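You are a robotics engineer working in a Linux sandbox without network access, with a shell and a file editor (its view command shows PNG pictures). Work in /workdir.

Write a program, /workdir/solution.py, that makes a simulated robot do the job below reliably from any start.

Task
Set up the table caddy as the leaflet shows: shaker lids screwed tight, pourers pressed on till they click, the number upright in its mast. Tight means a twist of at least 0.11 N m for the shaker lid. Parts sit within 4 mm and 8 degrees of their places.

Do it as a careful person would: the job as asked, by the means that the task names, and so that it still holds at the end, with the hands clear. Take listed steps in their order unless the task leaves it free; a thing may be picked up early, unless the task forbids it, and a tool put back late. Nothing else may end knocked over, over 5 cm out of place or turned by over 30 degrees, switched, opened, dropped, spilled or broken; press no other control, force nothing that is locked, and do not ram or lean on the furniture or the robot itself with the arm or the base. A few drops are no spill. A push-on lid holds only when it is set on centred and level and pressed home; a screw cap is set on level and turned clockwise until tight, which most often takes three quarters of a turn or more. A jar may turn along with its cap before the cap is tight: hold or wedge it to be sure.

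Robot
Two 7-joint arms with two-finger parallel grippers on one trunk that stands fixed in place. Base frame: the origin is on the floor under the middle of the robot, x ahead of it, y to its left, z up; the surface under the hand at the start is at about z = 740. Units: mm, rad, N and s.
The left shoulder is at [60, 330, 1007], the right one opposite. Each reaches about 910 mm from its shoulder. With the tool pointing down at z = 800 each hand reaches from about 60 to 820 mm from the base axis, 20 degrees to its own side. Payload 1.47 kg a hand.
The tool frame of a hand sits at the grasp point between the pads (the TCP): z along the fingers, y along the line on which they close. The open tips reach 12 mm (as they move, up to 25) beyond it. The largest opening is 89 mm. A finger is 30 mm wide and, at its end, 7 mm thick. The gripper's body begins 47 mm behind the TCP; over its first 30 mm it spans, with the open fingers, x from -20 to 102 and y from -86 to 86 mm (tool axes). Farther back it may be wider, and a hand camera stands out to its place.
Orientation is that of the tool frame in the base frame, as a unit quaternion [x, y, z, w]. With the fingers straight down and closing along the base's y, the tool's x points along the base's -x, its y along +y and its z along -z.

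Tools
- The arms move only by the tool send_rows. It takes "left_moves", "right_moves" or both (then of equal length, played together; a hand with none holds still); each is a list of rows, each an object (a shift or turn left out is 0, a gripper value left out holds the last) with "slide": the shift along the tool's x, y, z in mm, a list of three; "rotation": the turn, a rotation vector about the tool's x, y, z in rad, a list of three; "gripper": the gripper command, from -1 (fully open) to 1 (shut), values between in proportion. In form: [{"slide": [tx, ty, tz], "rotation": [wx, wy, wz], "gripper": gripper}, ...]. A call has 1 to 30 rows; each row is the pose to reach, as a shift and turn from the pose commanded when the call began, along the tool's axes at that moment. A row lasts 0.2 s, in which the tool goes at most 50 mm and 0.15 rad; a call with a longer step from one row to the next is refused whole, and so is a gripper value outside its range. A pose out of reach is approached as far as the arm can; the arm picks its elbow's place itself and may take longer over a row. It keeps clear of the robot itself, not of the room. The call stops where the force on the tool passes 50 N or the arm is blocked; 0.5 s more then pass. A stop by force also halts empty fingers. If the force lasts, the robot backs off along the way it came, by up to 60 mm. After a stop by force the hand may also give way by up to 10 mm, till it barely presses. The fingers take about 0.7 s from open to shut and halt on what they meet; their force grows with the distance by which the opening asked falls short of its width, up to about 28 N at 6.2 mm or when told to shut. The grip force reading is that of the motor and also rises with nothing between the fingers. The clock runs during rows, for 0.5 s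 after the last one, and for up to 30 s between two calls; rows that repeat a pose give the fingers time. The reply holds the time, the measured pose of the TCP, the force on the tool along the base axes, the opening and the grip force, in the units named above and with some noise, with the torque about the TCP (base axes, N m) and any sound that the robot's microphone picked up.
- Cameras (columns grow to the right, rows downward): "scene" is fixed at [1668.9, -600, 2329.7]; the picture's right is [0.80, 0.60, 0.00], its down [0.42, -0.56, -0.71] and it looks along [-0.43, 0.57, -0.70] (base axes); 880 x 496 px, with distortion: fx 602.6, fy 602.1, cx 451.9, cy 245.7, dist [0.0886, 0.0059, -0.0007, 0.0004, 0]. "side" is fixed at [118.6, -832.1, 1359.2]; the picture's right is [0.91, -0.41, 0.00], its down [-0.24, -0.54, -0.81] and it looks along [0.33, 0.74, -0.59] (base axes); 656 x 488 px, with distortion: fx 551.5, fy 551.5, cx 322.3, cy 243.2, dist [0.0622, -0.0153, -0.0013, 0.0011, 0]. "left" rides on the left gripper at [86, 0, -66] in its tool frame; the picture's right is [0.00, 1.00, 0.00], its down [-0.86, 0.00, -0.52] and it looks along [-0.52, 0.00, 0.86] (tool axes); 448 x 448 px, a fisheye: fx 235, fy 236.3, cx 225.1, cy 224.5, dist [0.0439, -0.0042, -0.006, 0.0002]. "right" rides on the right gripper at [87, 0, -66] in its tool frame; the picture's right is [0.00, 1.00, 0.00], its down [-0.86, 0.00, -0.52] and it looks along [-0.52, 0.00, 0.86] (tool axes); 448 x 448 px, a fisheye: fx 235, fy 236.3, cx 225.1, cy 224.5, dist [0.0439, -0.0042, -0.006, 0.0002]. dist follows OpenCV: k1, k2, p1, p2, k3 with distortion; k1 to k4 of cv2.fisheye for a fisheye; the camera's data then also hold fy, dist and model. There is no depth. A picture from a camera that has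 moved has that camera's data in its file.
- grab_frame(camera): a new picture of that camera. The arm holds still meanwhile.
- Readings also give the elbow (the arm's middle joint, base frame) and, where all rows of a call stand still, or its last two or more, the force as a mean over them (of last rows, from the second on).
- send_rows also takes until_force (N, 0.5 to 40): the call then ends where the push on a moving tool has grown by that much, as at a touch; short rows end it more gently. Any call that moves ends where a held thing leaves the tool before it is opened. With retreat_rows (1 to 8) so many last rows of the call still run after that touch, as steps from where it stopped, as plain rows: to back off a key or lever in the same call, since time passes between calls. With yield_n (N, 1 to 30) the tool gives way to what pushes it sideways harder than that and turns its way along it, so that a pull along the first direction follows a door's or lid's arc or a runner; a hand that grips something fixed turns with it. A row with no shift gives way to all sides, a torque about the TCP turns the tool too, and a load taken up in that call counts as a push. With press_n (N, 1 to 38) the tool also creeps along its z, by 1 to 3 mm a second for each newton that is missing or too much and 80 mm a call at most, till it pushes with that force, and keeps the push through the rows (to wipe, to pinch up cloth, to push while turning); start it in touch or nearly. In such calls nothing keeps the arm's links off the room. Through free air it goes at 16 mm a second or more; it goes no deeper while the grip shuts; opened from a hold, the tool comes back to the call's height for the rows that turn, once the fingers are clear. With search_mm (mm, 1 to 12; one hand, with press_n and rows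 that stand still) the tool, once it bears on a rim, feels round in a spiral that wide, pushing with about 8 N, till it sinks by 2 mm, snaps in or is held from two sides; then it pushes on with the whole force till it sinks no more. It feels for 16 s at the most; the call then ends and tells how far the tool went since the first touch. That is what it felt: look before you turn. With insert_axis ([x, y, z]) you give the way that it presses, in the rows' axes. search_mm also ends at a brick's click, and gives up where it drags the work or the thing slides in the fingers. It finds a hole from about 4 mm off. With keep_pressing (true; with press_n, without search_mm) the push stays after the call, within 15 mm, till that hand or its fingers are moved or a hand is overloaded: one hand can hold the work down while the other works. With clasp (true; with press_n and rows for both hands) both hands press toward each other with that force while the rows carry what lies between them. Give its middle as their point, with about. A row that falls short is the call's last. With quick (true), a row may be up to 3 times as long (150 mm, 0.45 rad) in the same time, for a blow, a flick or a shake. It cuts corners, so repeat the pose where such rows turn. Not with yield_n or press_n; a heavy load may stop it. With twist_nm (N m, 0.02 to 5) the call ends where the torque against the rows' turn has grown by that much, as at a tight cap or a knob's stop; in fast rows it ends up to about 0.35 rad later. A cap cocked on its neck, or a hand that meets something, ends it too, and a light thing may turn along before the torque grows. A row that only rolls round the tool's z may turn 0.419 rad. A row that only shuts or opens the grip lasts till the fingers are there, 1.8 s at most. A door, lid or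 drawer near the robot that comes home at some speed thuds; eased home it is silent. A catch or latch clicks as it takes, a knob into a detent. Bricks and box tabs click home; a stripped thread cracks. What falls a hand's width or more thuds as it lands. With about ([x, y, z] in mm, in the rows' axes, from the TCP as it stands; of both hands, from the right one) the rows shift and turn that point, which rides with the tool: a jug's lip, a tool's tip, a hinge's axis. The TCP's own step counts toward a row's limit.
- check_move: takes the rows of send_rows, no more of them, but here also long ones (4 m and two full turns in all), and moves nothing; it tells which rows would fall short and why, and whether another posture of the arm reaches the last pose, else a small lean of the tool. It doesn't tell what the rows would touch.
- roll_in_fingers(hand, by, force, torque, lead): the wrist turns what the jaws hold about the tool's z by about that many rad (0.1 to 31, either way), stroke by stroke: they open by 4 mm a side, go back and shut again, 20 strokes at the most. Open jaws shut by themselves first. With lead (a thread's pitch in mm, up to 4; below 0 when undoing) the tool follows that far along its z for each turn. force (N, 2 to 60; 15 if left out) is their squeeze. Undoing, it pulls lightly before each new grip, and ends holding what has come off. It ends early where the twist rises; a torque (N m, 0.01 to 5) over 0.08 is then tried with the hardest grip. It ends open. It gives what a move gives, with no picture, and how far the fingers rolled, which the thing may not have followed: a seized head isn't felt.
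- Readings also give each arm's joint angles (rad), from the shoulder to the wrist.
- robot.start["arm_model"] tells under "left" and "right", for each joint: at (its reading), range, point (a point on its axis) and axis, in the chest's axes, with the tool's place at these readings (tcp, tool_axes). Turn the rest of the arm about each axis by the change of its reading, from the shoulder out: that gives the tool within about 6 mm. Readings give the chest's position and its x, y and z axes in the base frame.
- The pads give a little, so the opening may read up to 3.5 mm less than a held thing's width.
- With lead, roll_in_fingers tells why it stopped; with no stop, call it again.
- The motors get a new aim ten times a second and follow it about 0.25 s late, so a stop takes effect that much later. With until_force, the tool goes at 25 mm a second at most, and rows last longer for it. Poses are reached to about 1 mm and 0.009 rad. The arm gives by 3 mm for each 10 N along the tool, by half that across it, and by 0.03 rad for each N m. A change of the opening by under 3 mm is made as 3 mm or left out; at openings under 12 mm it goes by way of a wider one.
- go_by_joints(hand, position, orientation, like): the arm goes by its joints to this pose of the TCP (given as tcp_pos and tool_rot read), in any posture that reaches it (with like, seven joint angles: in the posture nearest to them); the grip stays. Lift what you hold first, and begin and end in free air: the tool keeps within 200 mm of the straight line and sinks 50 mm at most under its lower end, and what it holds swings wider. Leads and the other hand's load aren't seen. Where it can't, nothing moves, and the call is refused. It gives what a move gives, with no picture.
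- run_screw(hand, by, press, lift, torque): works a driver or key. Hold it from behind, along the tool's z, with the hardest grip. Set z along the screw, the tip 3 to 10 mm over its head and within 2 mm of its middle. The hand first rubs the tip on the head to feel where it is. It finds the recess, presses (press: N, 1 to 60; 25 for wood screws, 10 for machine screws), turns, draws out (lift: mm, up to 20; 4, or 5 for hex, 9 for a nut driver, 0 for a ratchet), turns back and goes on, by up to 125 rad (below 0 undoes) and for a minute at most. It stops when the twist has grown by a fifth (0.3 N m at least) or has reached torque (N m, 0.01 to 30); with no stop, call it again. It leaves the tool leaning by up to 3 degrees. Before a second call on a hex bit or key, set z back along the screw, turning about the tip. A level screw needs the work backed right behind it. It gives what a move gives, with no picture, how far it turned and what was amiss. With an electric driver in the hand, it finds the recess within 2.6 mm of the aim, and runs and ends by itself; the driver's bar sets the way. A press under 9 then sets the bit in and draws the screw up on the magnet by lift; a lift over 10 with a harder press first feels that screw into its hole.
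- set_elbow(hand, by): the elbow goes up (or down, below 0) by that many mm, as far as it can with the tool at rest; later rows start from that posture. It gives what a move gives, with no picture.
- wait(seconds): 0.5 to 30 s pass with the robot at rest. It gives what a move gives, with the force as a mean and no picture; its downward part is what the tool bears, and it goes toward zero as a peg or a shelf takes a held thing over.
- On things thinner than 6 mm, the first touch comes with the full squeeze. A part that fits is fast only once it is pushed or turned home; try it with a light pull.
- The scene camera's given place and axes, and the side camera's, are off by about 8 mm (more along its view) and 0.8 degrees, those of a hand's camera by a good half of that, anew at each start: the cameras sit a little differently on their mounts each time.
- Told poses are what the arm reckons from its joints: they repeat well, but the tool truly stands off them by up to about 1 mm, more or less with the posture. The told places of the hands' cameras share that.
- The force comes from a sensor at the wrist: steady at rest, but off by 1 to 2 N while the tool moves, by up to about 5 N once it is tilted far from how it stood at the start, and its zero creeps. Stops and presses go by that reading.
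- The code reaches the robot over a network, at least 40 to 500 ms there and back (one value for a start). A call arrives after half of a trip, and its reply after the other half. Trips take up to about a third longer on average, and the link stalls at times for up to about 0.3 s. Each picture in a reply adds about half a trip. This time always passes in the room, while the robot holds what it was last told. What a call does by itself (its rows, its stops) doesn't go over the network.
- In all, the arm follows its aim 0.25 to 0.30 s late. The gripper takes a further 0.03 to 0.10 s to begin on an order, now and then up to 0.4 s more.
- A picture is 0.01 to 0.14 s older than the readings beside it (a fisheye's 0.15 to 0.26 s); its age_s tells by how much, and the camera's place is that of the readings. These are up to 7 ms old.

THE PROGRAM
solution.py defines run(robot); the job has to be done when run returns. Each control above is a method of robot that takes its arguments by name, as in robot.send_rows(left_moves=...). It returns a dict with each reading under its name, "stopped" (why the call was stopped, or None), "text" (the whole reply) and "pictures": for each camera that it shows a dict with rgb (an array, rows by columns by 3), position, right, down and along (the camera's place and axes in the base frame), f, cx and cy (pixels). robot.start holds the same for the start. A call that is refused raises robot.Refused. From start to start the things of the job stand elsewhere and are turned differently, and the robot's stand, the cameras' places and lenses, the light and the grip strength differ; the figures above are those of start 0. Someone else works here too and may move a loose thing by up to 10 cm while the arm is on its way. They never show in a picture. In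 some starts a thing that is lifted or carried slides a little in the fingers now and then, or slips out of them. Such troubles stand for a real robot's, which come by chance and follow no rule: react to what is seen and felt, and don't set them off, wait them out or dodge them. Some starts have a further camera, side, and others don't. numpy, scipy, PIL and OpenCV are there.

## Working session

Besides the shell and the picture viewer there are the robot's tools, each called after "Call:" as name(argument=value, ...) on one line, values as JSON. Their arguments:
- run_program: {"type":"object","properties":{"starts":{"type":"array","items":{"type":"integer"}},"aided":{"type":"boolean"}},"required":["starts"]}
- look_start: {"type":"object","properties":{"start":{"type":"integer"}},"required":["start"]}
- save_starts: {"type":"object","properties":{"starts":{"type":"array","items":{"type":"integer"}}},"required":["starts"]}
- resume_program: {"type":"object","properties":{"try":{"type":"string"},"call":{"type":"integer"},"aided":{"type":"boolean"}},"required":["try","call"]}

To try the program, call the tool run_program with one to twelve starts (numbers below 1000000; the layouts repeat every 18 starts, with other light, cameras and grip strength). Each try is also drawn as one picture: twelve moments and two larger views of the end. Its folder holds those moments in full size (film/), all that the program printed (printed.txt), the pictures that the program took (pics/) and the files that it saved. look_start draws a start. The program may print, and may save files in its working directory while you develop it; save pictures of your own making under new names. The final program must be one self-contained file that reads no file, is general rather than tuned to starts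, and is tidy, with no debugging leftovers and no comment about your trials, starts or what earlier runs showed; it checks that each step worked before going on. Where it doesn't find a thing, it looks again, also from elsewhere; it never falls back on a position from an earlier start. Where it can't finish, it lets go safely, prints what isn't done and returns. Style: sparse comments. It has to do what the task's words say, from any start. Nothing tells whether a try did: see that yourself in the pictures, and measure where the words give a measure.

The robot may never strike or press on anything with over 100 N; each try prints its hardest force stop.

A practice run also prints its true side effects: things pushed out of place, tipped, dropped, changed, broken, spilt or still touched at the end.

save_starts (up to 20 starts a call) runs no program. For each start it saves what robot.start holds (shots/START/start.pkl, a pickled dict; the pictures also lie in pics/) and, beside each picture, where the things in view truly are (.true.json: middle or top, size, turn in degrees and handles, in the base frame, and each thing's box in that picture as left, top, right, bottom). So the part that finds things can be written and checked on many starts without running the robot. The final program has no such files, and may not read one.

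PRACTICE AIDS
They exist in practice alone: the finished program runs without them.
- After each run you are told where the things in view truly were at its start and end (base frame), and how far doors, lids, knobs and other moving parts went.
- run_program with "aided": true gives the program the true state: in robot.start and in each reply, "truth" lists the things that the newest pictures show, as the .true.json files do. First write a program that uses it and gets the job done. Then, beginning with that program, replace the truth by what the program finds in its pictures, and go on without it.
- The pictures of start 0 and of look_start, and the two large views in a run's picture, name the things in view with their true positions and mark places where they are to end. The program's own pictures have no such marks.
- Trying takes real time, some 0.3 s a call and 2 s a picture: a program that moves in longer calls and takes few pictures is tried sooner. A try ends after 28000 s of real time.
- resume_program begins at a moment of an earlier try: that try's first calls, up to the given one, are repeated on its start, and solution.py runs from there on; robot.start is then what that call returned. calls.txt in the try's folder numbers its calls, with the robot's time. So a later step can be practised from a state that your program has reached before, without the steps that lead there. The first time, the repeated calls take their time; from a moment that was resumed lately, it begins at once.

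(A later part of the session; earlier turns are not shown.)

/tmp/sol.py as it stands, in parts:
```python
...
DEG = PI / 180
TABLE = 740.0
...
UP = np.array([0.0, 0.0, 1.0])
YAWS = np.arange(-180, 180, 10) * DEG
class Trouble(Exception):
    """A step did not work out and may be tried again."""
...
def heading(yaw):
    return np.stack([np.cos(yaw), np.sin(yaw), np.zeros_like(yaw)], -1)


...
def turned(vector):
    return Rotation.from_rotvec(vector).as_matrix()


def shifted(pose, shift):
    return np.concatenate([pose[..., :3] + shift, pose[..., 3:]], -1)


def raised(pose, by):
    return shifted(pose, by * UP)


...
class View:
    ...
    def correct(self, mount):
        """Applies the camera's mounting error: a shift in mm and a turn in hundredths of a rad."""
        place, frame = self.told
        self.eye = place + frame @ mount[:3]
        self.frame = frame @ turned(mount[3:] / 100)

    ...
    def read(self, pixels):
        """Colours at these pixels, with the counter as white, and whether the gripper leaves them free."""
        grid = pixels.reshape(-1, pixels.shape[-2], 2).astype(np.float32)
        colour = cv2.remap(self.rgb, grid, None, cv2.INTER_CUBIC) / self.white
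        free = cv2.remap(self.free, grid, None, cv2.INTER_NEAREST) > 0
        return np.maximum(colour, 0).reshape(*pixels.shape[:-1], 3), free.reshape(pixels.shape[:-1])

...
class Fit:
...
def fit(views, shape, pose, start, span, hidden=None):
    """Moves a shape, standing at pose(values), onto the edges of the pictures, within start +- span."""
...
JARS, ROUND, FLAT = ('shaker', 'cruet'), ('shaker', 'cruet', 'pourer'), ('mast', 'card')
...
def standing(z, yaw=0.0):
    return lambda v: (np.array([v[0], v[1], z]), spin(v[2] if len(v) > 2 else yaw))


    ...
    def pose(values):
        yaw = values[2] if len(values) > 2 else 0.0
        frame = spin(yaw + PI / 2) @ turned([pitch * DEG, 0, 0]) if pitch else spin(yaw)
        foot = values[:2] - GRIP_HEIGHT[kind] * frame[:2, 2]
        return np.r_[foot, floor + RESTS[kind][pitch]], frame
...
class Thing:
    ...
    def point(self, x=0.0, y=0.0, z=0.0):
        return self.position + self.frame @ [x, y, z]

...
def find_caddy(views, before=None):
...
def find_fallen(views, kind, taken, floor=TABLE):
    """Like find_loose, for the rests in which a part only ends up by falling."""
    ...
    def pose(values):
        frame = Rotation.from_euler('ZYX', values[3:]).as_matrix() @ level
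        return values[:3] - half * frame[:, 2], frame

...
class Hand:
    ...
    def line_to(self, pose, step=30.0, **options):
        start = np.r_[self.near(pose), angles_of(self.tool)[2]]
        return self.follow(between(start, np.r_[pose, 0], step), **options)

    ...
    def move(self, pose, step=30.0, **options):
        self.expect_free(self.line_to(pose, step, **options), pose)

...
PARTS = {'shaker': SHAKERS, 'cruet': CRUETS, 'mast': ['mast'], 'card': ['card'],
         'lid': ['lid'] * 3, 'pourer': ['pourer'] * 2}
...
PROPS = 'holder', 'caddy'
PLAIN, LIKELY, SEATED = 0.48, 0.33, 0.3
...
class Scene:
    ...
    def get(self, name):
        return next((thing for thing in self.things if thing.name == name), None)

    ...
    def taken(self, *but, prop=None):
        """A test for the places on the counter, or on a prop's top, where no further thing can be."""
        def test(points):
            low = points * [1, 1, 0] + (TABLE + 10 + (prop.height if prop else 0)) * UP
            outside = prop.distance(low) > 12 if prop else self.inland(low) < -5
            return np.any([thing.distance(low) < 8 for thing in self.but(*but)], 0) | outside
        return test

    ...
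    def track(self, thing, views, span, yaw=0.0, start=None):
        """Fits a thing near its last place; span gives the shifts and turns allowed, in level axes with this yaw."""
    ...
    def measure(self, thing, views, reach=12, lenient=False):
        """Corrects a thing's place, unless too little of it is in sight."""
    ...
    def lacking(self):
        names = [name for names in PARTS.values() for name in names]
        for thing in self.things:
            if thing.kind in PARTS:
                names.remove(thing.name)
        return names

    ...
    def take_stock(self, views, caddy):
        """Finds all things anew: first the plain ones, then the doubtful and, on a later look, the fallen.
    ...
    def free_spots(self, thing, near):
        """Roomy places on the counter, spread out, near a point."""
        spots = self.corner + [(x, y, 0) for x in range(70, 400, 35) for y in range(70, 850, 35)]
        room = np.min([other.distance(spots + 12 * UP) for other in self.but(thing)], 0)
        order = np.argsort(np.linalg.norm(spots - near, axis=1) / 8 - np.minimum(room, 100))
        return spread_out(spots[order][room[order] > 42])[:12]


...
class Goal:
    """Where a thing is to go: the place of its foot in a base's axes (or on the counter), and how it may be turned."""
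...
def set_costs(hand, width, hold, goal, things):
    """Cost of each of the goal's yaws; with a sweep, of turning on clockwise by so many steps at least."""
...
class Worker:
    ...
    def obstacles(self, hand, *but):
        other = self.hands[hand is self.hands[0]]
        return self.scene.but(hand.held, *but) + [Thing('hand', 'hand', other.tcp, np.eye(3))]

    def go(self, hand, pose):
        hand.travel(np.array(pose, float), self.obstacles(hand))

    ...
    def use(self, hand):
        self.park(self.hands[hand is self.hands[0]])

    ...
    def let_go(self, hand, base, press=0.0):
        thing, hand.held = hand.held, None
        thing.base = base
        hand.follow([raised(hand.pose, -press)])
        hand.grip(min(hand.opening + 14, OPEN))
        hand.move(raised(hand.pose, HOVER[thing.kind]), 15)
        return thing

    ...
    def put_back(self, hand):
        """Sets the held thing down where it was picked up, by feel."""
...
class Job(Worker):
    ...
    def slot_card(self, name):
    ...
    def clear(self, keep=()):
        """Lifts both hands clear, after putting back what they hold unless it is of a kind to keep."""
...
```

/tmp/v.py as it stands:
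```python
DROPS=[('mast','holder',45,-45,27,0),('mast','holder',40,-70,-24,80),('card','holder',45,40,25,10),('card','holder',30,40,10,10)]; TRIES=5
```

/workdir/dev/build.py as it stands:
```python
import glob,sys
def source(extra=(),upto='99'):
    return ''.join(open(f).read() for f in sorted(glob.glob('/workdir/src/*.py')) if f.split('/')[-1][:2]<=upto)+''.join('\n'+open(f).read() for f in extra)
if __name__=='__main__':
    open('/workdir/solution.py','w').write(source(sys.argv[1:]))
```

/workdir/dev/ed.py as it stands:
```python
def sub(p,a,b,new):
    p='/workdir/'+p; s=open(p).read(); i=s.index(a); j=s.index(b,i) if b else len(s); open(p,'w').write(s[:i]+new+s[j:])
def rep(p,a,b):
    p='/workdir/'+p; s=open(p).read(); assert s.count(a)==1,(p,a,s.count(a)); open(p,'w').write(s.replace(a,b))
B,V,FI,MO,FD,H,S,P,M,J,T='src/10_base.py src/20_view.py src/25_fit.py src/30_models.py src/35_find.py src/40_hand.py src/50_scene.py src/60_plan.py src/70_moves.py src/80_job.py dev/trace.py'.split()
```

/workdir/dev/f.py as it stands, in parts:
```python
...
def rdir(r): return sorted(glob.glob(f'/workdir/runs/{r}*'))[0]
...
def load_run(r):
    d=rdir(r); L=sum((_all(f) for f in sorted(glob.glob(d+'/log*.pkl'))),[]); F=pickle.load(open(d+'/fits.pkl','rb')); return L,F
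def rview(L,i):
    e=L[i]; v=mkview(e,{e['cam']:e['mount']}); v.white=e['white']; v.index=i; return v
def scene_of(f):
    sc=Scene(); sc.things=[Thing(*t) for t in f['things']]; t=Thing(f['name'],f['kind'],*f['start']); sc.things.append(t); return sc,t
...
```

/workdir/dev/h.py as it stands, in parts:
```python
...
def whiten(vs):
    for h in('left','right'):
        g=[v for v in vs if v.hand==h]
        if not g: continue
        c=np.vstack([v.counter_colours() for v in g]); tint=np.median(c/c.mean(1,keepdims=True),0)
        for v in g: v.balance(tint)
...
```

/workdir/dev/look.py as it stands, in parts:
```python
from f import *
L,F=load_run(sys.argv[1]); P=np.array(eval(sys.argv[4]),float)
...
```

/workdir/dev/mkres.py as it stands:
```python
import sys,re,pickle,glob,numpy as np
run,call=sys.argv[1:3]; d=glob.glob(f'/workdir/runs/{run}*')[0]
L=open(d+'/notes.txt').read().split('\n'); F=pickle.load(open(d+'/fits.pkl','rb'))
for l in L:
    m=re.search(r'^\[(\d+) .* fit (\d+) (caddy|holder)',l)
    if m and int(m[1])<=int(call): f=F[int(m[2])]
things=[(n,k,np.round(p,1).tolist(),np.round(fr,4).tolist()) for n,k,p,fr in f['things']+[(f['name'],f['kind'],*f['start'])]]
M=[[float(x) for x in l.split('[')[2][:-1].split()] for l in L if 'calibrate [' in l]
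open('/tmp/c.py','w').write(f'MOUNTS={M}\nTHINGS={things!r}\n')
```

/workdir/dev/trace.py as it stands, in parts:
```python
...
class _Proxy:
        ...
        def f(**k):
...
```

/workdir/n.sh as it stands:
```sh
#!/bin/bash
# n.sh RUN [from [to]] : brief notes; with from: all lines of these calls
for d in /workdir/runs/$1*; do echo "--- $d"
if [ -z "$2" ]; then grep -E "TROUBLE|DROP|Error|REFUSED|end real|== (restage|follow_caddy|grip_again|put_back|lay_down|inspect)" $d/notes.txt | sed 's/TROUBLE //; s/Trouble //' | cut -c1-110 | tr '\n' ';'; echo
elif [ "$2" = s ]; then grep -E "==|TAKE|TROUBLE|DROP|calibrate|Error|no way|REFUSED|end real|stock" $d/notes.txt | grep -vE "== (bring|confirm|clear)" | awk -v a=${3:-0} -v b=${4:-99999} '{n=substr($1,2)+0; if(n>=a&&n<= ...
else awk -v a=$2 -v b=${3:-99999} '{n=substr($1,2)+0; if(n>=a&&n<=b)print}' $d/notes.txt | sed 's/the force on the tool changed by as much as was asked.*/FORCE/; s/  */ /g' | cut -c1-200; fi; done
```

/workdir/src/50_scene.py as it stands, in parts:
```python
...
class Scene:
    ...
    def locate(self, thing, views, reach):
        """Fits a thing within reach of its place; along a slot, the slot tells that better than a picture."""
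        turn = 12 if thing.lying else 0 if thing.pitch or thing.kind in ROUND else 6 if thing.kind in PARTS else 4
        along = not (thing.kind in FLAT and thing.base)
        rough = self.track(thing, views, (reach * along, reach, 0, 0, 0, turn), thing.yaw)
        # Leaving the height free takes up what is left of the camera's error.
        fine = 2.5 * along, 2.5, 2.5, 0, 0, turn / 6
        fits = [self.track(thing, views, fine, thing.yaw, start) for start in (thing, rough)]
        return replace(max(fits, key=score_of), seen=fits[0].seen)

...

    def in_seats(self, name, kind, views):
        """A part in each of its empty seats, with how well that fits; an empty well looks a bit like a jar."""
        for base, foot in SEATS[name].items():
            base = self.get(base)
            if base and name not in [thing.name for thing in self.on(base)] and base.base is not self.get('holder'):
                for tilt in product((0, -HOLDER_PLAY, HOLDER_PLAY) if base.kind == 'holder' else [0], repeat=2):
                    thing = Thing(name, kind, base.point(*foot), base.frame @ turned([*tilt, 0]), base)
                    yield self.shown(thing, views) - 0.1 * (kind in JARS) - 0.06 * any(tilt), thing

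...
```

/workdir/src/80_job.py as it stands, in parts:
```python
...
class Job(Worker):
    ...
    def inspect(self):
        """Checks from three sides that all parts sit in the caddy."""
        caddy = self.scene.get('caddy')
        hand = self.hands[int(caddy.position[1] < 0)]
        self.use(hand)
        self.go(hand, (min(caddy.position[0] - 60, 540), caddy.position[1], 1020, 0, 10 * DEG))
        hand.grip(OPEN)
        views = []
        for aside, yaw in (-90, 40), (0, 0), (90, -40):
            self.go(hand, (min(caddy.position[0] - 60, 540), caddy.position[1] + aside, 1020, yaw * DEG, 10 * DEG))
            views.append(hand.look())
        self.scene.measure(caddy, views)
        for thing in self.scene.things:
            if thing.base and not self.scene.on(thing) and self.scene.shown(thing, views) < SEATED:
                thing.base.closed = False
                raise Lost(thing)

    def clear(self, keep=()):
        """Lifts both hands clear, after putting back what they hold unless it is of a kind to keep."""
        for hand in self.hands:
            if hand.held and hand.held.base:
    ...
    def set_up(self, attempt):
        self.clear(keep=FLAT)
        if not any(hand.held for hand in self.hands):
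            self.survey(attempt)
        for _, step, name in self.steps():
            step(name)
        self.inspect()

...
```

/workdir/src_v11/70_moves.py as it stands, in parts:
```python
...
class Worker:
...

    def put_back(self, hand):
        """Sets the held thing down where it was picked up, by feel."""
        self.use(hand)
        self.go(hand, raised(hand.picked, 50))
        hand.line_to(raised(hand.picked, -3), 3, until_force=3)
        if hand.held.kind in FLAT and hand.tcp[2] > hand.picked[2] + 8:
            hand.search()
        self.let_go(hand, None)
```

```bash
cd /workdir && ./n.sh 070_start208 s | sed -E 's/(lid|pourer|cheese|chili|herbs|oil|vinegar|shelf|cabinet|leaflet|caddy|holder)\*?\([-0-9,]*\) ?//g' | grep -v "restage\|put_down\|stock \[\]\|_clear" | cut -c1-90 | tr '\n' ';'
```

```text
--- /workdir/runs/070_start208;[65 1533s] == seat_mast mast;[79 1596s] TROUBLE Trouble no grasp takes the mast to its place;[145 1676s] == seat_mast mast;[145 1676s] TAKE mast right cost 1.5 yaw 83 lean 48 set 294;[172 1748s] TAKE mast right cost 0.0 yaw 24 lean 0 set 22;[192 1777s] DROP mast [([678.0, -170.0, 768.0], 90)];[192 1777s] TROUBLE Trouble dropped;[257 1858s] == seat_mast mast;[257 1858s] TAKE mast right cost 4.9 yaw 4 lean -24 set -100;[278 1923s] TAKE mast right cost 1.2 yaw 260 lean 48 set 290;[296 1956s] TAKE mast right cost 0.0 yaw 20 lean 0 set 22;[317 1983s] DROP mast [([574.0, -190.0, 746.0], 90)];[317 1983s] TROUBLE Trouble dropped;[382 2066s] == seat_mast mast;[390 2117s] TROUBLE Trouble no grasp takes the mast to its place;[458 2201s] == seat_mast mast;[458 2201s] TAKE mast right cost 1.3 yaw 360 lean -24 set -100;[479 2264s] TAKE mast right cost 1.2 yaw 260 lean 48 set 290;[497 2297s] TAKE mast right cost 0.0 yaw 20 lean 0 set 22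;[519 2333s] == caught right;[527 2342s] == slot_card card;[527 2342s] TAKE card right cost 0.7 yaw 88 lean 0 set 22;[545 2366s] DROP card [([730.0, -214.0, 753.0], 67)];[545 2366s] TROUBLE Trouble dropped;[611 2449s] == slot_card card;[611 2449s] TAKE card right cost 3.9 yaw 352 lean 16 set 60;[631 2511s] TAKE card right cost 1.8 yaw 60 lean 62 set 290;[638 2525s] TROUBLE Lost the card is not where it was;[710 2612s] == slot_card card;[710 2612s] TAKE card right cost 4.2 yaw 68 lean 48 set 290;[737 2682s] TAKE card right cost 0.0 yaw 20 lean 0 set 23;[757 2709s] DROP card [([690.0, -224.0, 793.0], 2)];[757 2709s] TROUBLE Trouble dropped;[823 2792s] == slot_card card;[823 2792s] TAKE card right cost 0.4 yaw 93 lean 0 set 23;[845 2849s] == enter_slot right   ;[851 2866s] == caught right;[859 2881s] == enter_slot right   ;[865 2899s] == caught right;[873 2914s] == enter_slot right   ;[879 2931s] == caught right;[887 2946s] == enter_slot right   ;[899 2979s] == caught right;[903 2988s] TROUBLE Trouble the card does not go into the slot;[903 2988s] == slot_card card;[908 2994s] == enter_slot right   ;[919 3017s] == enter_slot right   ;[944 3056s] == enter_slot right   ;[950 3074s] == caught right;[957 3085s] == inspect;[969 3098s] end real 1999;
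```

```bash
cd /workdir && (./n.sh 070_start208 826 858; ./n.sh 070_start208 942 957) | grep -v "fit.*caddy" | sed 's/ j [-0-9. ]*/ /; s/Tz [-0-9.]* //' | cut -c1-150; grep "HELD" runs/070_start208/notes.txt | tail -7 | cut -c1-170
```

```text
--- /workdir/runs/070_start208
[826 2823s] > r 0 {'off': 0.5} [ 501.1 -342.1 970.9] -46.4 0.0 F [0.2, -2.1, -0.8] w 26.4 
[827 2825s] > r 0 {'off': 0.5} [ 550.6 -310.9 946.6] -9.6 -0.1 F [0.4, -1.9, -0.7] w 26.4 
[828 2826s] > r 0 {'off': 0.8} [ 599.5 -279.4 921.5] 27.2 0.3 F [0.3, -2.1, -0.8] w 26.4 
[829 2828s] > r 0 {'off': 0.7} [ 647.4 -248.3 896.9] 63.8 -0.3 F [0.2, -1.9, -0.3] w 26.4 
[830 2829s] > r 0 {'off': 0.5} [ 687.1 -223.2 897.4] 93.4 -0.2 F [0.5, -2.0, -0.6] w 26.4 
[831 2832s] > r 8 {'until_force': 12} [ 686.7 -223.1 868.3] 93.2 -0.1 F [0.3, -1.8, -0.4] w 26.4 
[832 2832s] look 137
[832 2832s] fit 233 card v 137 (12, 12, 0, 0, 0, 6) score 0.36 seen 1.00 d [ 1.6 -1.5 0. ] err [-1.7 2.6 0. ] tilt 0.0/2
[832 2832s] fit 234 card v 137 (2.5, 2.5, 2.5, 0, 0, 1.0) score 0.37 seen 1.00 d [ 1.8 -1.5 0.3] err [-1.7 2.7 0.3] tilt 0.0/2
[832 2832s] fit 235 card v 137 (2.5, 2.5, 2.5, 0, 0, 1.0) score 0.38 seen 1.00 d [ 2.3 -1.5 1.7] err [-1.7 3.3 1.7] tilt 0.0/2
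[833 2833s] > r 3 [ 688.4 -220.8 855.5] 92.8 -0.1 F [0.0, -1.8, -0.4] w 26.4 
[834 2836s] > r 9 {'until_force': 8} [ 688. -220.5 822.5] 92.8 -0.1 F [0.1, -2.1, -0.6] w 26.4 
[835 2836s] look 138
[835 2836s] fit 236 card v 138 (5, 5, 0, 0, 0, 6) score 0.38 seen 1.00 d [-5.5 -2.9 0. ] err [ 1.5 -2. 0. ] tilt 0.0/2
[835 2836s] fit 237 card v 138 (2.5, 2.5, 2.5, 0, 0, 1.0) score 0.36 seen 1.00 d [ 1.3 -0.3 0.9] err [-1.4 4.7 0.9] tilt 0.0/2
[835 2836s] fit 238 card v 138 (2.5, 2.5, 2.5, 0, 0, 1.0) score 0.41 seen 1.00 d [-9. -3.2 -3.7] err [ 1.9 -5.5 -3.7] tilt 0.0/2
[836 2837s] > r 1 {'g': 1} [ 688.1 -220.5 822.7] 92.8 -0.1 F [0.2, -2.0, -0.6] w 2.8 
[837 2839s] > r 5 [ 687.9 -220.8 850.4] 92.8 -0.1 F [0.0, -2.2, -0.8] w 2.8 
[837 2839s] == bring right 
[838 2840s] > r 4 [ 688.1 -221.3 891.3] 92.8 -0.1 F [0.0, -1.8, -0.8] w 2.8 
[839 2842s] > r 0 {'off': 0.8} [ 590.1 -172.4 961.5] 57.4 -0.1 F [0.5, -1.7, -0.7] w 2.8 
[840 2844s] > r 0 {'off': 0.5} [ 493.2 -124.6 991.5] 22.6 -0.0 F [0.4, -1.7, -0.4] w 2.8 
[841 2844s] look 139
[841 2844s] HELD 240 card v 139 0.51 0.38 0.74 0.69 0.74 0.69 0.69 d [ 0. -0.8 -11.7] err [ -4.9 -2.9 -10.9] tilt 0.1/0
[841 2844s] fit 256 mast v 139 (0, 5, 0, 0, 0, 6) score 0.70 seen 0.96 d [-0. -0. 0.] err [ 0.5 -0.8 0.5] tilt 0.0/0
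[841 2844s] fit 257 mast v 139 (0.0, 2.5, 2.5, 0, 0, 1.0) score 0.69 seen 0.96 d [-0. -0. -0.3] err [ 0.5 -0.8 0.2] tilt 0.0/0
[841 2844s] fit 258 mast v 139 (0.0, 2.5, 2.5, 0, 0, 1.0) score 0.69 seen 0.97 d [-0. -0. -0.3] err [ 0.5 -0.8 0.2] tilt 0.0/0
[842 2845s] > r 3 [ 493.2 -124.8 1003.6] 22.7 -0.0 F [0.3, -1.8, -0.7] w 2.8 
[843 2846s] > r 0 {'off': 0.4} [ 493.7 -123.7 1003.4] 22.7 -0.0 F [0.4, -1.9, -0.9] w 2.8 
[844 2846s] look 140
[844 2846s] HELD 260 card v 140 0.49 0.46 0.74 0.68 0.74 0.67 0.64 d [ 0. -0.7 -9.6] err [-4.4 -2.9 -8.9] tilt 0.1/0
[844 2846s] fit 276 mast v 140 (0, 5, 0, 0, 0, 6) score 0.69 seen 0.98 d [-0. -0. 0.] err [-0.3 -0.6 0.5] tilt 0.0/0
[844 2846s] fit 277 mast v 140 (0.0, 2.5, 2.5, 0, 0, 1.0) score 0.69 seen 1.00 d [ 0. -0. -0.7] err [-0.3 -0.6 -0.2] tilt 0.0/0
[844 2846s] fit 278 mast v 140 (0.0, 2.5, 2.5, 0, 0, 1.0) score 0.69 seen 1.00 d [-0. -0. -0.7] err [-0.3 -0.6 -0.2] tilt 0.0/0
[845 2849s] > r 6 [ 534.9 -106.5 977.8] 22.7 -0.0 F [0.2, -2.1, -0.5] w 2.8 
[845 2849s] == enter_slot right 
[846 2850s] > r 4 [ 526.2 -110.3 980.8] 22.6 14.1 F [0.4, -1.7, -0.6] w 2.8 
[847 2852s] > r 5 [ 526.5 -110.4 973. ] 22.7 14.1 F [0.5, -2.1, -0.7] w 2.8 
[848 2856s] > r 18 {'until_force': 2} [ 526.1 -109.1 960.9] 22.7 14.1 F [0.4, -2.1, -0.5] w 2.8 
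[849 2861s] > r 22 {'until_force': 5} [ 526.8 -109.7 955.7] 22.7 4.7 F [0.2, -1.9, -0.8] w 2.8 
[850 2864s] > r 11 {'until_force': 5} [ 532.3 -106.9 953.3] 22.7 -0.3 F [0.2, -2.0, -0.6] w 2.8 
[851 2866s] > r 14 {'until_force': 3} [ 533.3 -107.3 950. ] 22.7 -0.3 F [0.3, -1.9, 0.0] w 2.8 FORCE
[851 2866s] == caught right
[852 2868s] > r 10 {'until_force': 2} [ 539.2 -120.7 950.9] 22.7 -0.3 F [0.6, -1.6, -1.0] w 2.8 
[853 2872s] > r 17 {'until_force': 2} [527.3 -93.5 951.1] 22.7 -0.3 F [0.3, -2.1, -0.9] w 2.8 
[854 2875s] > r 8 [ 533.3 -106.7 950.8] 22.7 -0.3 F [0.3, -1.9, -0.9] w 2.8 
[855 2876s] > r 5 [ 532.9 -106.5 972.6] 22.7 -0.3 F [0.3, -2.0, -0.7] w 2.8 
[855 2876s] == bring right 
[856 2878s] > r 3 [ 532.6 -106.1 1000.3] 22.7 -0.3 F [0.1, -1.9, -1.0] w 2.8 
[857 2879s] > r 0 {'off': 0.6} [ 493.1 -124.1 1000.4] 22.7 0.0 F [0.4, -2.0, -0.7] w 2.8 
[858 2879s] look 141
[858 2879s] HELD 280 card v 141 0.55 0.55 0.75 0.69 0.75 0.62 0.67 d [-0. -0.6 -9.9] err [ -5.1 -2.2 -10.2] tilt 0.1/0
[858 2879s] fit 296 mast v 141 (0, 5, 0, 0, 0, 6) score 0.51 seen 0.98 d [-0. 3.1 0. ] err [ 0. -0.8 -0.5] tilt 0.0/3
[858 2879s] fit 297 mast v 141 (0.0, 2.5, 2.5, 0, 0, 1.0) score 0.51 seen 0.98 d [-0. 3.1 -0.4] err [ 0. -0.8 -0.9] tilt 0.0/3
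[858 2879s] fit 298 mast v 141 (0.0, 2.5, 2.5, 0, 0, 1.0) score 0.51 seen 0.98 d [-0. 3.1 -0.5] err [ 0. -0.8 -1. ] tilt 0.0/3
--- /workdir/runs/070_start208
[942 3053s] > r 0 {'off': 0.5} [ 493.3 -124.9 1015.8] 22.4 0.1 F [0.3, -1.5, -1.0] w 2.8 
[943 3053s] look 150
[943 3053s] HELD 460 card v 150 0.51 0.51 0.50 0.51 0.71 0.68 0.69 d [ -0. -1. -23.3] err [ -3.7 -2.3 -10.2] tilt 0.2/3
[943 3053s] fit 476 mast v 150 (0, 5, 0, 0, 0, 6) score 0.65 seen 0.98 d [ 0. -0. 0.] err [-1.2 -0.5 0.5] tilt 0.0/0
[943 3053s] fit 477 mast v 150 (0.0, 2.5, 2.5, 0, 0, 1.0) score 0.67 seen 0.98 d [-0. -0. -2.3] err [-1.2 -0.5 -1.8] tilt 0.0/0
[943 3053s] fit 478 mast v 150 (0.0, 2.5, 2.5, 0, 0, 1.0) score 0.67 seen 0.98 d [ 0. -0. -2.4] err [-1.2 -0.5 -1.9] tilt 0.0/0
[944 3056s] > r 6 [ 534.9 -107.4 992.1] 22.4 0.1 F [0.4, -1.8, -1.0] w 2.8 
[944 3056s] == enter_slot right 
[945 3057s] > r 4 [ 522.8 -112. 993.7] 22.9 13.9 F [0.1, -1.8, -0.8] w 2.8 
[946 3059s] > r 5 [ 523.2 -111.7 986.2] 22.9 13.9 F [0.3, -1.5, -1.2] w 2.8 
[947 3063s] > r 18 {'until_force': 2} [ 523.3 -111.7 974.2] 22.9 13.8 F [-0.2, -1.5, -0.6] w 2.8 
[948 3068s] > r 22 {'until_force': 5} [ 528.9 -109.9 969. ] 22.7 4.3 F [0.1, -1.4, -0.9] w 2.8 
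[949 3071s] > r 12 {'until_force': 5} [ 534.6 -107.7 966.7] 22.8 0.1 F [0.2, -1.8, -0.9] w 2.8 
[950 3074s] > r 13 {'until_force': 3} [ 534.5 -107.5 961.1] 22.8 0.2 F [0.4, -1.6, 0.5] w 2.8 FORCE
[950 3074s] == caught right
[951 3076s] > r 10 {'until_force': 2} [ 538.2 -116. 961.7] 22.8 0.1 F [0.1, -1.5, -0.6] w 2.8 FORCE
[952 3079s] > r 15 {'until_force': 2} [530.4 -98.2 962.4] 22.8 0.1 F [0.2, -2.2, -0.5] w 3.1 FORCE
[953 3081s] > r 6 [ 534.3 -107.1 961.9] 22.8 0.1 F [0.1, -2.0, -1.0] w 2.8 
[953 3081s] == confirm right 
[954 3082s] > r 3 [ 534.3 -107. 961.9] 22.8 0.1 F [0.1, -1.9, -1.0] w 2.8 
[955 3083s] > r 1 {'g': 0.62} [ 534.3 -107. 961.9] 22.8 0.1 F [0.1, -1.9, -0.7] w 16.7 
[956 3085s] > r 6 [ 534.8 -107.5 1006.6] 22.8 0.1 F [0.0, -1.7, -0.5] w 16.7 
[957 3085s] look 151
[957 3085s] fit 482 card v 151 (4, 4, 0, 0, 0, 4) score 0.77 seen 0.67 d [-4.7 -1.9 0. ] err [-5.6 -3. -6. ] tilt 0.0/14
[957 3085s] == inspect
[907 2992s]   HELD 340 card v 144 0.56 0.55 0.74 0.72 0.73 0.72 0.74 d [  0.   -0.3 -14.5] err [-3.2 -1.8 -8.1] tilt 0.2/1
[918 3015s]   HELD 360 card v 145 0.53 0.46 0.74 0.70 0.73 0.70 0.71 d [  0.   -0.5 -14.5] err [-3.2 -2.  -7.9] tilt 0.2/0
[929 3038s]   HELD 380 card v 146 0.49 0.47 0.44 0.50 0.76 0.70 0.75 d [  0.   -0.6 -24.6] err [ -3.5  -2.  -11.3] tilt 0.2/3
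[933 3042s]   HELD 400 card v 147 0.53 0.52 0.50 0.56 0.75 0.69 0.75 d [18.  -0.4  1.4] err [ 2.1  0.5 12.3] tilt 22.2/3
[936 3046s]   HELD 420 card v 148 0.44 0.37 0.47 0.60 0.62 0.51 0.52 d [ -0.   -0.3 -13.2] err [1.  0.6 0.5] tilt 22.1/19
[940 3051s]   HELD 440 card v 149 0.52 0.52 0.48 0.51 0.66 0.68 0.72 d [  0.   -0.2 -23.5] err [ -4.1  -2.1 -10.8] tilt 0.2/3
[943 3053s]   HELD 460 card v 150 0.51 0.51 0.50 0.51 0.71 0.68 0.69 d [ -0.   -1.  -23.3] err [ -3.7  -2.3 -10.2] tilt 0.2/3
```

```bash
cd /workdir/dev && cat > /tmp/r.py <<'E'
from f import *
for run in ['070_start208']+[os.path.basename(d) for d in sorted(glob.glob('/workdir/runs/063*')+glob.glob('/workdir/runs/049*')+glob.glob('/workdir/runs/048*'))]:
    if '== inspect' not in open(rdir(run)+'/notes.txt').read(): continue
    L,F=load_run(run); f=[f for f in F if f['name']=='card'][-1]; sc,t=scene_of(f); vs=[rview(L,i) for i in f['views']]
    R=[]
    for tilt in 0,-12,12:
        s=replace(t,position=t.position+abs(tilt)/2*UP,frame=t.frame@turned([0,tilt*DEG,0])); s.position=s.position-(s.frame[:,2]-t.frame[:,2])*20
        r=sc.track(t,vs,(4,6,3,0,5,4),t.yaw,s); r=sc.track(t,vs,(2,2,2,3,3,2),t.yaw,r); R.append(r)
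    r=max(R,key=score_of)
    print(run,'%.2f'%f['score'],*['%.2f'%x.score for x in R],((r.position+31*r.frame[:,2]-t.point(z=31))@t.frame).round(1),(Rotation.from_matrix(t.frame.T@r.frame).as_rotvec()/DEG).round())
E
sed -i 's/^from f import \*/from f import *\nimport os/' /tmp/r.py; PYTHONPATH=.:$PYTHONPATH python3 /tmp/r.py
```

```text
070_start208 0.39 0.57 0.45 0.76 [-1.4 -0.2  6.2] [ 0. 14. -0.]
048_start188 0.62 0.72 0.50 0.44 [-0.  -0.1 -4.5] [0. 1. 1.]
048_start190 0.64 0.67 0.62 0.46 [0.6 3.4 0.6] [ 1.  1. -0.]
048_start191 0.74 0.75 0.75 0.74 [-1.1 -0.7  0.8] [-0. -0. -0.]
048_start192 0.76 0.78 0.78 0.77 [-0.1 -0.2 -1.1] [ 0. -0. -0.]
048_start193 0.80 0.82 0.81 0.82 [ 0.5 -0.  -1.2] [-0.  0. -0.]
048_start194 0.58 0.66 0.52 0.48 [-1.1  1.9 -0.9] [-3.  2.  1.]
048_start195 0.75 0.75 0.75 0.75 [-0.8  0.  -0.2] [-0.  0. -1.]
049_start189 0.70 0.75 0.60 0.55 [-0.9  0.9 -6.5] [ 0. -0.  0.]
049_start196 0.72 0.74 0.48 0.51 [-0.4  0.1 -0.6] [ 0.  0. -1.]
049_start197 0.62 0.70 0.63 0.66 [-0.2  2.7 -5.1] [-4. -1.  0.]
049_start198 0.61 0.65 0.58 0.49 [-0.5 -0.   0.8] [ 1. -0. -0.]
049_start199 0.70 0.73 0.73 0.73 [ 0.5  0.9 -1. ] [ 1. -0. -0.]
049_start200 0.63 0.65 0.62 0.48 [-1.1 -0.4  0.1] [-1.  1.  0.]
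049_start202 0.60 0.61 0.50 0.59 [0.1 0.7 1.3] [ 1. -0.  0.]
063_start203 0.61 0.70 0.47 0.68 [ 1.  -0.8 -2.2] [ 0. -0.  1.]
063_start205 0.54 0.63 0.63 0.40 [ 0.9 -0.8  1.2] [-1. -1.  0.]
063_start206 0.70 0.70 0.45 0.50 [0.4 0.9 0.1] [ 0. -0. -0.]
063_start207 0.68 0.74 0.58 0.54 [ 0.7  0.8 -4.4] [ 2. -1. -0.]
063_start209 0.76 0.75 0.75 0.53 [ 0.3 -0.8 -1.1] [-0. -0.  0.]
063_start210 0.66 0.67 0.45 0.45 [-0.7  0.3 -0.1] [ 0.  0. -0.]
```

```bash
cd /workdir/dev && python3 - <<'E'
from ed import *
rep(S,'''        """Fits a thing within reach of its place; along a slot, the slot tells that better than a picture."""''','''        """Fits a thing within reach of its place, but not along a flat one that is seen from its end."""''')
rep(S,"along = not (thing.kind in FLAT and thing.base)","along = thing.kind not in FLAT or thing.lying")
rep(S,'''    def in_seats(self''','''    def tilted(self, card, views):
        """Fits the seated card with one corner free to ride up on the end of the slot."""
        starts = [replace(card, position=card.point(-tilt / 3, 0, abs(tilt) / 2),
                          frame=card.frame @ turned([0, tilt * DEG, 0])) for tilt in (-12, 0, 12)]
        rough = [self.track(card, views, (4, 6, 3, 0, 5, 4), card.yaw, start) for start in starts]
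        return max((self.track(card, views, (2, 2, 2, 3, 3, 2), card.yaw, start) for start in rough), key=score_of)

    def in_seats(self''')
rep(J,'''        self.scene.measure(caddy, views)
        for thing in self.scene.things:
''','''        self.scene.measure(caddy, views)
        card = self.scene.get('card')
        found = self.scene.tilted(card, views)
        if found.score > PLAIN and abs(found.frame[2, 0]) > 7 * DEG:
            card.position, card.frame, card.base = found.position, found.frame, None
            self.slot_card('card')
            raise Trouble('the card was askew and has been set again')
        for thing in self.scene.things:
''')
E
cat > /tmp/y.py <<'E'
_c=Job.confirm
def _conf(s,h,g):
    Job.confirm=_c; h.move(raised(h.pose,16),3); h.move(shifted(h.pose,5*heading(h.pose[3])),3); return _c(s,h,g)
Job.confirm=_conf
E
cd /workdir; grep "== slot_card" runs/063_start210/notes.txt; n=$(grep "== slot_card" runs/063_start210/notes.txt | sed 's/\[\([0-9]*\).*/\1/'); python3 dev/mkres.py 063_start210 $n; echo "DROPS=[('card','holder',30,40,10,10)]; TRIES=3" > /tmp/v.py; python3 dev/build.py dev/trace.py /tmp/c.py /tmp/v.py dev/x9.py /tmp/y.py
```

```text
[563 924s] == slot_card card
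```

Call:
resume_program(try="063_start210", call=563, aided=true)

```text
start 210: the program ran to its end; ended at 1452 s after 335 calls; force stops 0; side effects: tc card is still touched; picture: runs/071_start210/film.png
truly, at the start (base frame, mm): table caddy middle [581.0, -135.0, 756.0], turned -84.0 degrees; cheese shaker middle [505.0, 233.0, 777.0], turned 123.0 degrees; chili shaker middle [607.0, 61.0, 777.0], turned 62.0 degrees; herb shaker middle [418.0, -51.0, 777.0], turned 113.0 degrees; oil cruet middle [526.0, 82.0, 793.0], turned 47.0 degrees; vinegar cruet middle [433.0, 54.0, 793.0], turned -69.0 degrees; number mast middle [539.0, -299.0, 815.0], turned -94.0 degrees; table number card middle [533.0, -383.0, 776.0], turned -94.0 degrees; shaker lid middle [420.0, -286.0, 749.0], turned 84.0 degrees; shaker lid middle [481.0, -526.0, 749.0], turned 39.0 degrees; shaker lid middle [378.0, -364.0, 749.0], turned -144.0 degrees; pourer middle [638.0, -512.0, 755.0], turned 126.0 degrees; pourer middle [405.0, -187.0, 755.0], turned 39.0 degrees; caddy leaflet middle [788.0, -87.0, 873.0], turned -88.0 degrees; number holder middle [536.0, -343.0, 751.0], turned -94.0 degrees; pump knob middle [540.0, 335.0, 751.0], turned -90.0 degrees
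truly, at the end (base frame, mm): table caddy middle [583.0, -135.0, 756.0], turned -84.0 degrees; cheese shaker middle [541.0, -71.0, 785.0], turned 63.0 degrees; chili shaker middle [548.0, -138.0, 785.0], turned 40.0 degrees; herb shaker middle [557.0, -206.0, 785.0], turned 55.0 degrees; oil cruet middle [613.0, -63.0, 801.0], turned 46.0 degrees; vinegar cruet middle [628.0, -198.0, 801.0], turned -68.0 degrees; number mast middle [620.0, -131.0, 818.0], turned -84.0 degrees; table number card middle [622.0, -135.0, 938.0], turned 96.0 degrees; shaker lid middle [548.0, -138.0, 819.0], turned -33.0 degrees; shaker lid middle [541.0, -71.0, 819.0], turned -98.0 degrees; shaker lid middle [557.0, -206.0, 819.0], turned 58.0 degrees; pourer middle [628.0, -198.0, 863.0], turned -62.0 degrees; pourer middle [613.0, -63.0, 863.0], turned 81.0 degrees; caddy leaflet middle [788.0, -87.0, 873.0], turned -88.0 degrees; number holder middle [536.0, -343.0, 751.0], turned -94.0 degrees; portion collar middle [440.0, 445.0, 746.0], turned -90.0 degrees
DROP [([544.0, -380.0, 793.0], 1)]
Trouble: dropped
Trouble: the card does not go into the slot
Trouble: the card does not go into the slot
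```

```bash
cd /workdir && grep -E "HELD|TAKE|== (enter|caught|confirm)|fit [0-9]* card v [0-9]* \(0" runs/071_start210/notes.txt | sed 's/  */ /g' | cut -c1-140 | sed -n '8,36p'
```

```text
[156 1128s] TAKE card right cost 0.2 yaw 96 lean 0 set 96
[165 1167s] fit 31 card v 29 (0, 12, 0, 0, 0, 6) score 0.56 seen 1.00 d [ 0. -0.5 0. ] err [ 0.6 -0. 0. ] tilt 0.0/1
[165 1167s] fit 32 card v 29 (0.0, 2.5, 2.5, 0, 0, 1.0) score 0.58 seen 1.00 d [ 0. -0.4 1.2] err [ 0.6 -0. 1.2] tilt 0.0/1
[165 1167s] fit 33 card v 29 (0.0, 2.5, 2.5, 0, 0, 1.0) score 0.58 seen 1.00 d [ 0. -0.4 1.2] err [ 0.6 -0. 1.2] tilt 0.0/1
[168 1171s] fit 34 card v 30 (0, 5, 0, 0, 0, 6) score 0.63 seen 1.00 d [-0. -0.2 0. ] err [0.8 0. 0. ] tilt 0.0/1
[168 1171s] fit 35 card v 30 (0.0, 2.5, 2.5, 0, 0, 1.0) score 0.66 seen 1.00 d [ 0. -0.2 0.5] err [0.8 0. 0.5] tilt 0.0/1
[168 1171s] fit 36 card v 30 (0.0, 2.5, 2.5, 0, 0, 1.0) score 0.66 seen 1.00 d [ 0. -0.2 0.5] err [0.8 0. 0.5] tilt 0.0/1
[174 1178s] HELD 38 card v 31 0.86 0.86 0.86 0.86 0.87 0.65 0.75 d [-0. -0.1 -0.5] err [0.7 0.4 0. ] tilt 0.0/0
[175 1180s] == enter_slot right 
[181 1197s] == caught right
[186 1207s] == confirm right 
[204 1227s] TAKE card right cost 0.4 yaw 96 lean 0 set 97
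[211 1238s] fit 70 card v 36 (0, 12, 0, 0, 0, 6) score 0.74 seen 1.00 d [-0. 0.1 0. ] err [ 1.1 -0.5 -0.9] tilt 14.4/14
[211 1238s] fit 71 card v 36 (0.0, 2.5, 2.5, 0, 0, 1.0) score 0.79 seen 1.00 d [-0. 0.1 1.6] err [ 1.1 -0.5 0.7] tilt 14.4/14
[211 1238s] fit 72 card v 36 (0.0, 2.5, 2.5, 0, 0, 1.0) score 0.79 seen 1.00 d [-0. 0.1 1.6] err [ 1.1 -0.5 0.7] tilt 14.4/14
[214 1241s] fit 73 card v 37 (0, 5, 0, 0, 0, 6) score 0.75 seen 1.00 d [-0. 0.2 0. ] err [ 1.3 -0.5 -0.9] tilt 14.4/14
[214 1241s] fit 74 card v 37 (0.0, 2.5, 2.5, 0, 0, 1.0) score 0.81 seen 1.00 d [-0. 0.2 1.9] err [ 1.3 -0.5 1. ] tilt 14.4/14
[214 1241s] fit 75 card v 37 (0.0, 2.5, 2.5, 0, 0, 1.0) score 0.81 seen 1.00 d [-0. 0.2 1.9] err [ 1.3 -0.5 1. ] tilt 14.4/14
[220 1248s] HELD 77 card v 38 0.82 0.82 0.83 0.72 0.73 0.72 0.73 d [ 0. -0.1 -2.3] err [0. 1.5 3.5] tilt 0.4/3
[221 1250s] == enter_slot right 
[237 1280s] HELD 97 card v 39 0.83 0.83 0.77 0.76 0.74 0.66 0.67 d [-0. -0.6 1. ] err [0.6 3.2 7.8] tilt 0.4/3
[238 1282s] == enter_slot right 
[255 1312s] HELD 117 card v 40 0.82 0.82 0.79 0.82 0.70 0.62 0.70 d [-0. -0.4 -2. ] err [0.5 1.5 4.3] tilt 0.4/3
[256 1314s] == enter_slot right 
[265 1329s] HELD 137 card v 41 0.82 0.82 0.80 0.72 0.74 0.72 0.72 d [-0. -0.4 -2.1] err [0.5 0.8 3.4] tilt 0.4/3
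[266 1332s] == enter_slot right 
[276 1352s] HELD 157 card v 42 0.83 0.83 0.78 0.76 0.76 0.76 0.76 d [-0. -0.4 -2. ] err [0.6 1.1 4. ] tilt 0.4/3
[277 1354s] == enter_slot right 
[287 1374s] HELD 177 card v 43 0.83 0.83 0.79 0.73 0.74 0.73 0.75 d [-0. -0.3 -0.8] err [0.6 2.1 5.6] tilt 0.4/3
```

```bash
cd /workdir/dev && python3 - <<'E'
from ed import *
sub(M,"    def put_back(",None,'''    def put_back(self, hand):
        """Sets the held thing down by feel where it was picked up; one from a slot goes on a free spot instead."""
        self.use(hand)
        pose = hand.picked
        if hand.held.kind in FLAT and hand.opening < 20:
            goals = [Goal(spot) for spot in self.scene.free_spots(hand.held, pose[:3])]
            costs = np.array([set_costs(hand, hand.opening, hand.hold, goal, self.obstacles(hand)) for goal in goals])
            spot, yaw = np.unravel_index(costs.round().argmin(), costs.shape)
            pose = goals[spot].pose(hand.hold, YAWS[yaw])
        self.go(hand, raised(pose, 50))
        hand.line_to(raised(pose, -12), 3, until_force=3)
        self.let_go(hand, None, 1.5)
''')
rep(J,"self.clear(keep=FLAT)","self.clear(keep=FLAT if attempt % 2 else ())")
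E
cd /workdir; echo "DROPS=[]; TRIES=6" > /tmp/v.py; python3 dev/build.py dev/trace.py /tmp/c.py /tmp/v.py dev/x9.py /tmp/y.py
```

```text
(no output)
```

Call:
resume_program(try="063_start210", call=563, aided=true)

```text
start 210: the program ran to its end; ended at 1239 s after 226 calls; force stops 0; side effects: none; picture: runs/072_start210/film.png
truly, at the start (base frame, mm): table caddy middle [581.0, -135.0, 756.0], turned -84.0 degrees; cheese shaker middle [505.0, 233.0, 777.0], turned 123.0 degrees; chili shaker middle [607.0, 61.0, 777.0], turned 62.0 degrees; herb shaker middle [418.0, -51.0, 777.0], turned 113.0 degrees; oil cruet middle [526.0, 82.0, 793.0], turned 47.0 degrees; vinegar cruet middle [433.0, 54.0, 793.0], turned -69.0 degrees; number mast middle [539.0, -299.0, 815.0], turned -94.0 degrees; table number card middle [533.0, -383.0, 776.0], turned -94.0 degrees; shaker lid middle [420.0, -286.0, 749.0], turned 84.0 degrees; shaker lid middle [481.0, -526.0, 749.0], turned 39.0 degrees; shaker lid middle [378.0, -364.0, 749.0], turned -144.0 degrees; pourer middle [638.0, -512.0, 755.0], turned 126.0 degrees; pourer middle [405.0, -187.0, 755.0], turned 39.0 degrees; caddy leaflet middle [788.0, -87.0, 873.0], turned -88.0 degrees; number holder middle [536.0, -343.0, 751.0], turned -94.0 degrees; pump knob middle [540.0, 335.0, 751.0], turned -90.0 degrees
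truly, at the end (base frame, mm): table caddy middle [583.0, -135.0, 756.0], turned -84.0 degrees; cheese shaker middle [541.0, -71.0, 785.0], turned 63.0 degrees; chili shaker middle [548.0, -138.0, 785.0], turned 40.0 degrees; herb shaker middle [557.0, -206.0, 785.0], turned 55.0 degrees; oil cruet middle [613.0, -62.0, 801.0], turned 46.0 degrees; vinegar cruet middle [628.0, -198.0, 801.0], turned -68.0 degrees; number mast middle [620.0, -131.0, 818.0], turned -84.0 degrees; table number card middle [620.0, -131.0, 907.0], turned -84.0 degrees; shaker lid middle [548.0, -138.0, 819.0], turned -33.0 degrees; shaker lid middle [541.0, -71.0, 819.0], turned -98.0 degrees; shaker lid middle [557.0, -206.0, 819.0], turned 58.0 degrees; pourer middle [628.0, -198.0, 863.0], turned -62.0 degrees; pourer middle [613.0, -62.0, 863.0], turned 81.0 degrees; caddy leaflet middle [788.0, -87.0, 873.0], turned -88.0 degrees; portion collar middle [440.0, 445.0, 746.0], turned -90.0 degrees; portion collar middle [440.0, 380.0, 746.0], turned -90.0 degrees
Trouble: the card was askew and has been set again
```

```bash
cd /workdir; cat > /tmp/y.py <<'E'
_e=Job.enter_slot; _n=[0]
def _ent(s,*a):
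    _n[0]+=1
    if _n[0]<3: raise Trouble('injected')
    return _e(s,*a)
Job.enter_slot=_ent
E
python3 dev/build.py dev/trace.py /tmp/c.py /tmp/v.py dev/x9.py /tmp/y.py
```

```text
(no output)
```

Call:
resume_program(try="063_start210", call=563)

```text
start 210: the program ran to its end; ended at 1233 s after 215 calls; force stops 0; side effects: none; picture: runs/073_start210/film.png
truly, at the start (base frame, mm): table caddy middle [581.0, -135.0, 756.0], turned -84.0 degrees; cheese shaker middle [505.0, 233.0, 777.0], turned 123.0 degrees; chili shaker middle [607.0, 61.0, 777.0], turned 62.0 degrees; herb shaker middle [418.0, -51.0, 777.0], turned 113.0 degrees; oil cruet middle [526.0, 82.0, 793.0], turned 47.0 degrees; vinegar cruet middle [433.0, 54.0, 793.0], turned -69.0 degrees; number mast middle [539.0, -299.0, 815.0], turned -94.0 degrees; table number card middle [533.0, -383.0, 776.0], turned -94.0 degrees; shaker lid middle [420.0, -286.0, 749.0], turned 84.0 degrees; shaker lid middle [481.0, -526.0, 749.0], turned 39.0 degrees; shaker lid middle [378.0, -364.0, 749.0], turned -144.0 degrees; pourer middle [638.0, -512.0, 755.0], turned 126.0 degrees; pourer middle [405.0, -187.0, 755.0], turned 39.0 degrees; caddy leaflet middle [788.0, -87.0, 873.0], turned -88.0 degrees; number holder middle [536.0, -343.0, 751.0], turned -94.0 degrees; pump knob middle [540.0, 335.0, 751.0], turned -90.0 degrees
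truly, at the end (base frame, mm): table caddy middle [583.0, -135.0, 756.0], turned -84.0 degrees; cheese shaker middle [541.0, -71.0, 785.0], turned 63.0 degrees; chili shaker middle [548.0, -138.0, 785.0], turned 40.0 degrees; herb shaker middle [557.0, -206.0, 785.0], turned 55.0 degrees; oil cruet middle [613.0, -63.0, 801.0], turned 46.0 degrees; vinegar cruet middle [628.0, -198.0, 801.0], turned -68.0 degrees; number mast middle [620.0, -131.0, 818.0], turned -84.0 degrees; table number card middle [620.0, -132.0, 907.0], turned 96.0 degrees; shaker lid middle [548.0, -138.0, 819.0], turned -33.0 degrees; shaker lid middle [541.0, -71.0, 819.0], turned -98.0 degrees; shaker lid middle [557.0, -206.0, 819.0], turned 58.0 degrees; pourer middle [628.0, -198.0, 863.0], turned -62.0 degrees; pourer middle [613.0, -63.0, 863.0], turned 81.0 degrees; caddy leaflet middle [788.0, -87.0, 873.0], turned -88.0 degrees; portion collar middle [440.0, 445.0, 746.0], turned -90.0 degrees; portion collar middle [440.0, 380.0, 746.0], turned -90.0 degrees
Trouble: injected
Trouble: injected
```

```bash
cd /workdir/dev; cat > /tmp/s.py <<'E'
from f import *
from multiprocessing import Pool
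def one(run):
    L,F=load_run(run); vs=[rview(L,i) for i in range(1,13)]
    M={e['cam']:e['mount'] for e in L}
    for v,e in zip(vs,L[1:13]): v.correct(M[e['cam']])
    whiten(vs); sc=Scene(); sc.take_stock(vs,fit(vs,caddy_shape,standing(TABLE),find_caddy(vs),(6,6,3*DEG))); o=[]
    for kind,prop in product(PARTS,map(sc.get,PROPS)):
        R=[(f.score,n,Thing(n,kind,f.position,f.frame).pitch) for n,f in find_fallen(vs,kind,sc.taken(prop=prop),TABLE+prop.height) if n]
        if R and max(R)[0]>.22: o.append('%s %.2f %s/%d'%(prop.name[0],*max(R)))
    return run,sc.lacking(),o
for r in Pool(2).imap(one,['063_start203','063_start205','063_start207','063_start209','049_start196','049_start198']): print(*r,flush=True)
E
PYTHONPATH=.:$PYTHONPATH timeout 570 python3 /tmp/s.py
```

```text
063_start203 [] ['h 0.23 cheese/90', 'c 0.28 cheese/0', 'c 0.24 vinegar/90', 'h 0.25 card/0', 'c 0.34 card/90', 'c 0.47 lid/180', 'h 0.33 pourer/90', 'c 0.33 pourer/115']
063_start205 [] ['h 0.28 cheese/90', 'c 0.25 cheese/90', 'h 0.27 mast/0', 'h 0.27 card/0', 'c 0.48 card/90', 'h 0.30 lid/90', 'c 0.51 lid/180', 'h 0.40 pourer/115', 'c 0.39 pourer/115']
063_start207 [] ['h 0.24 cheese/90', 'c 0.23 vinegar/0', 'h 0.31 mast/0', 'c 0.46 card/90', 'h 0.31 lid/90', 'c 0.49 lid/180', 'h 0.30 pourer/115', 'c 0.35 pourer/90']
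063_start209 [] ['h 0.24 cheese/90', 'c 0.25 cheese/0', 'c 0.24 vinegar/90', 'h 0.33 card/90', 'c 0.39 card/90', 'h 0.25 lid/180', 'c 0.43 lid/180', 'h 0.33 pourer/0', 'c 0.37 pourer/90']
049_start196 [] ['c 0.25 cheese/0', 'h 0.25 mast/0', 'c 0.44 card/90', 'h 0.23 lid/90', 'c 0.44 lid/180', 'h 0.28 pourer/90', 'c 0.35 pourer/90']
049_start198 [] ['h 0.24 cheese/90', 'c 0.24 cheese/90', 'h 0.27 card/90', 'c 0.46 card/90', 'h 0.22 lid/90', 'c 0.42 lid/180', 'h 0.25 pourer/90', 'c 0.35 pourer/90']
```

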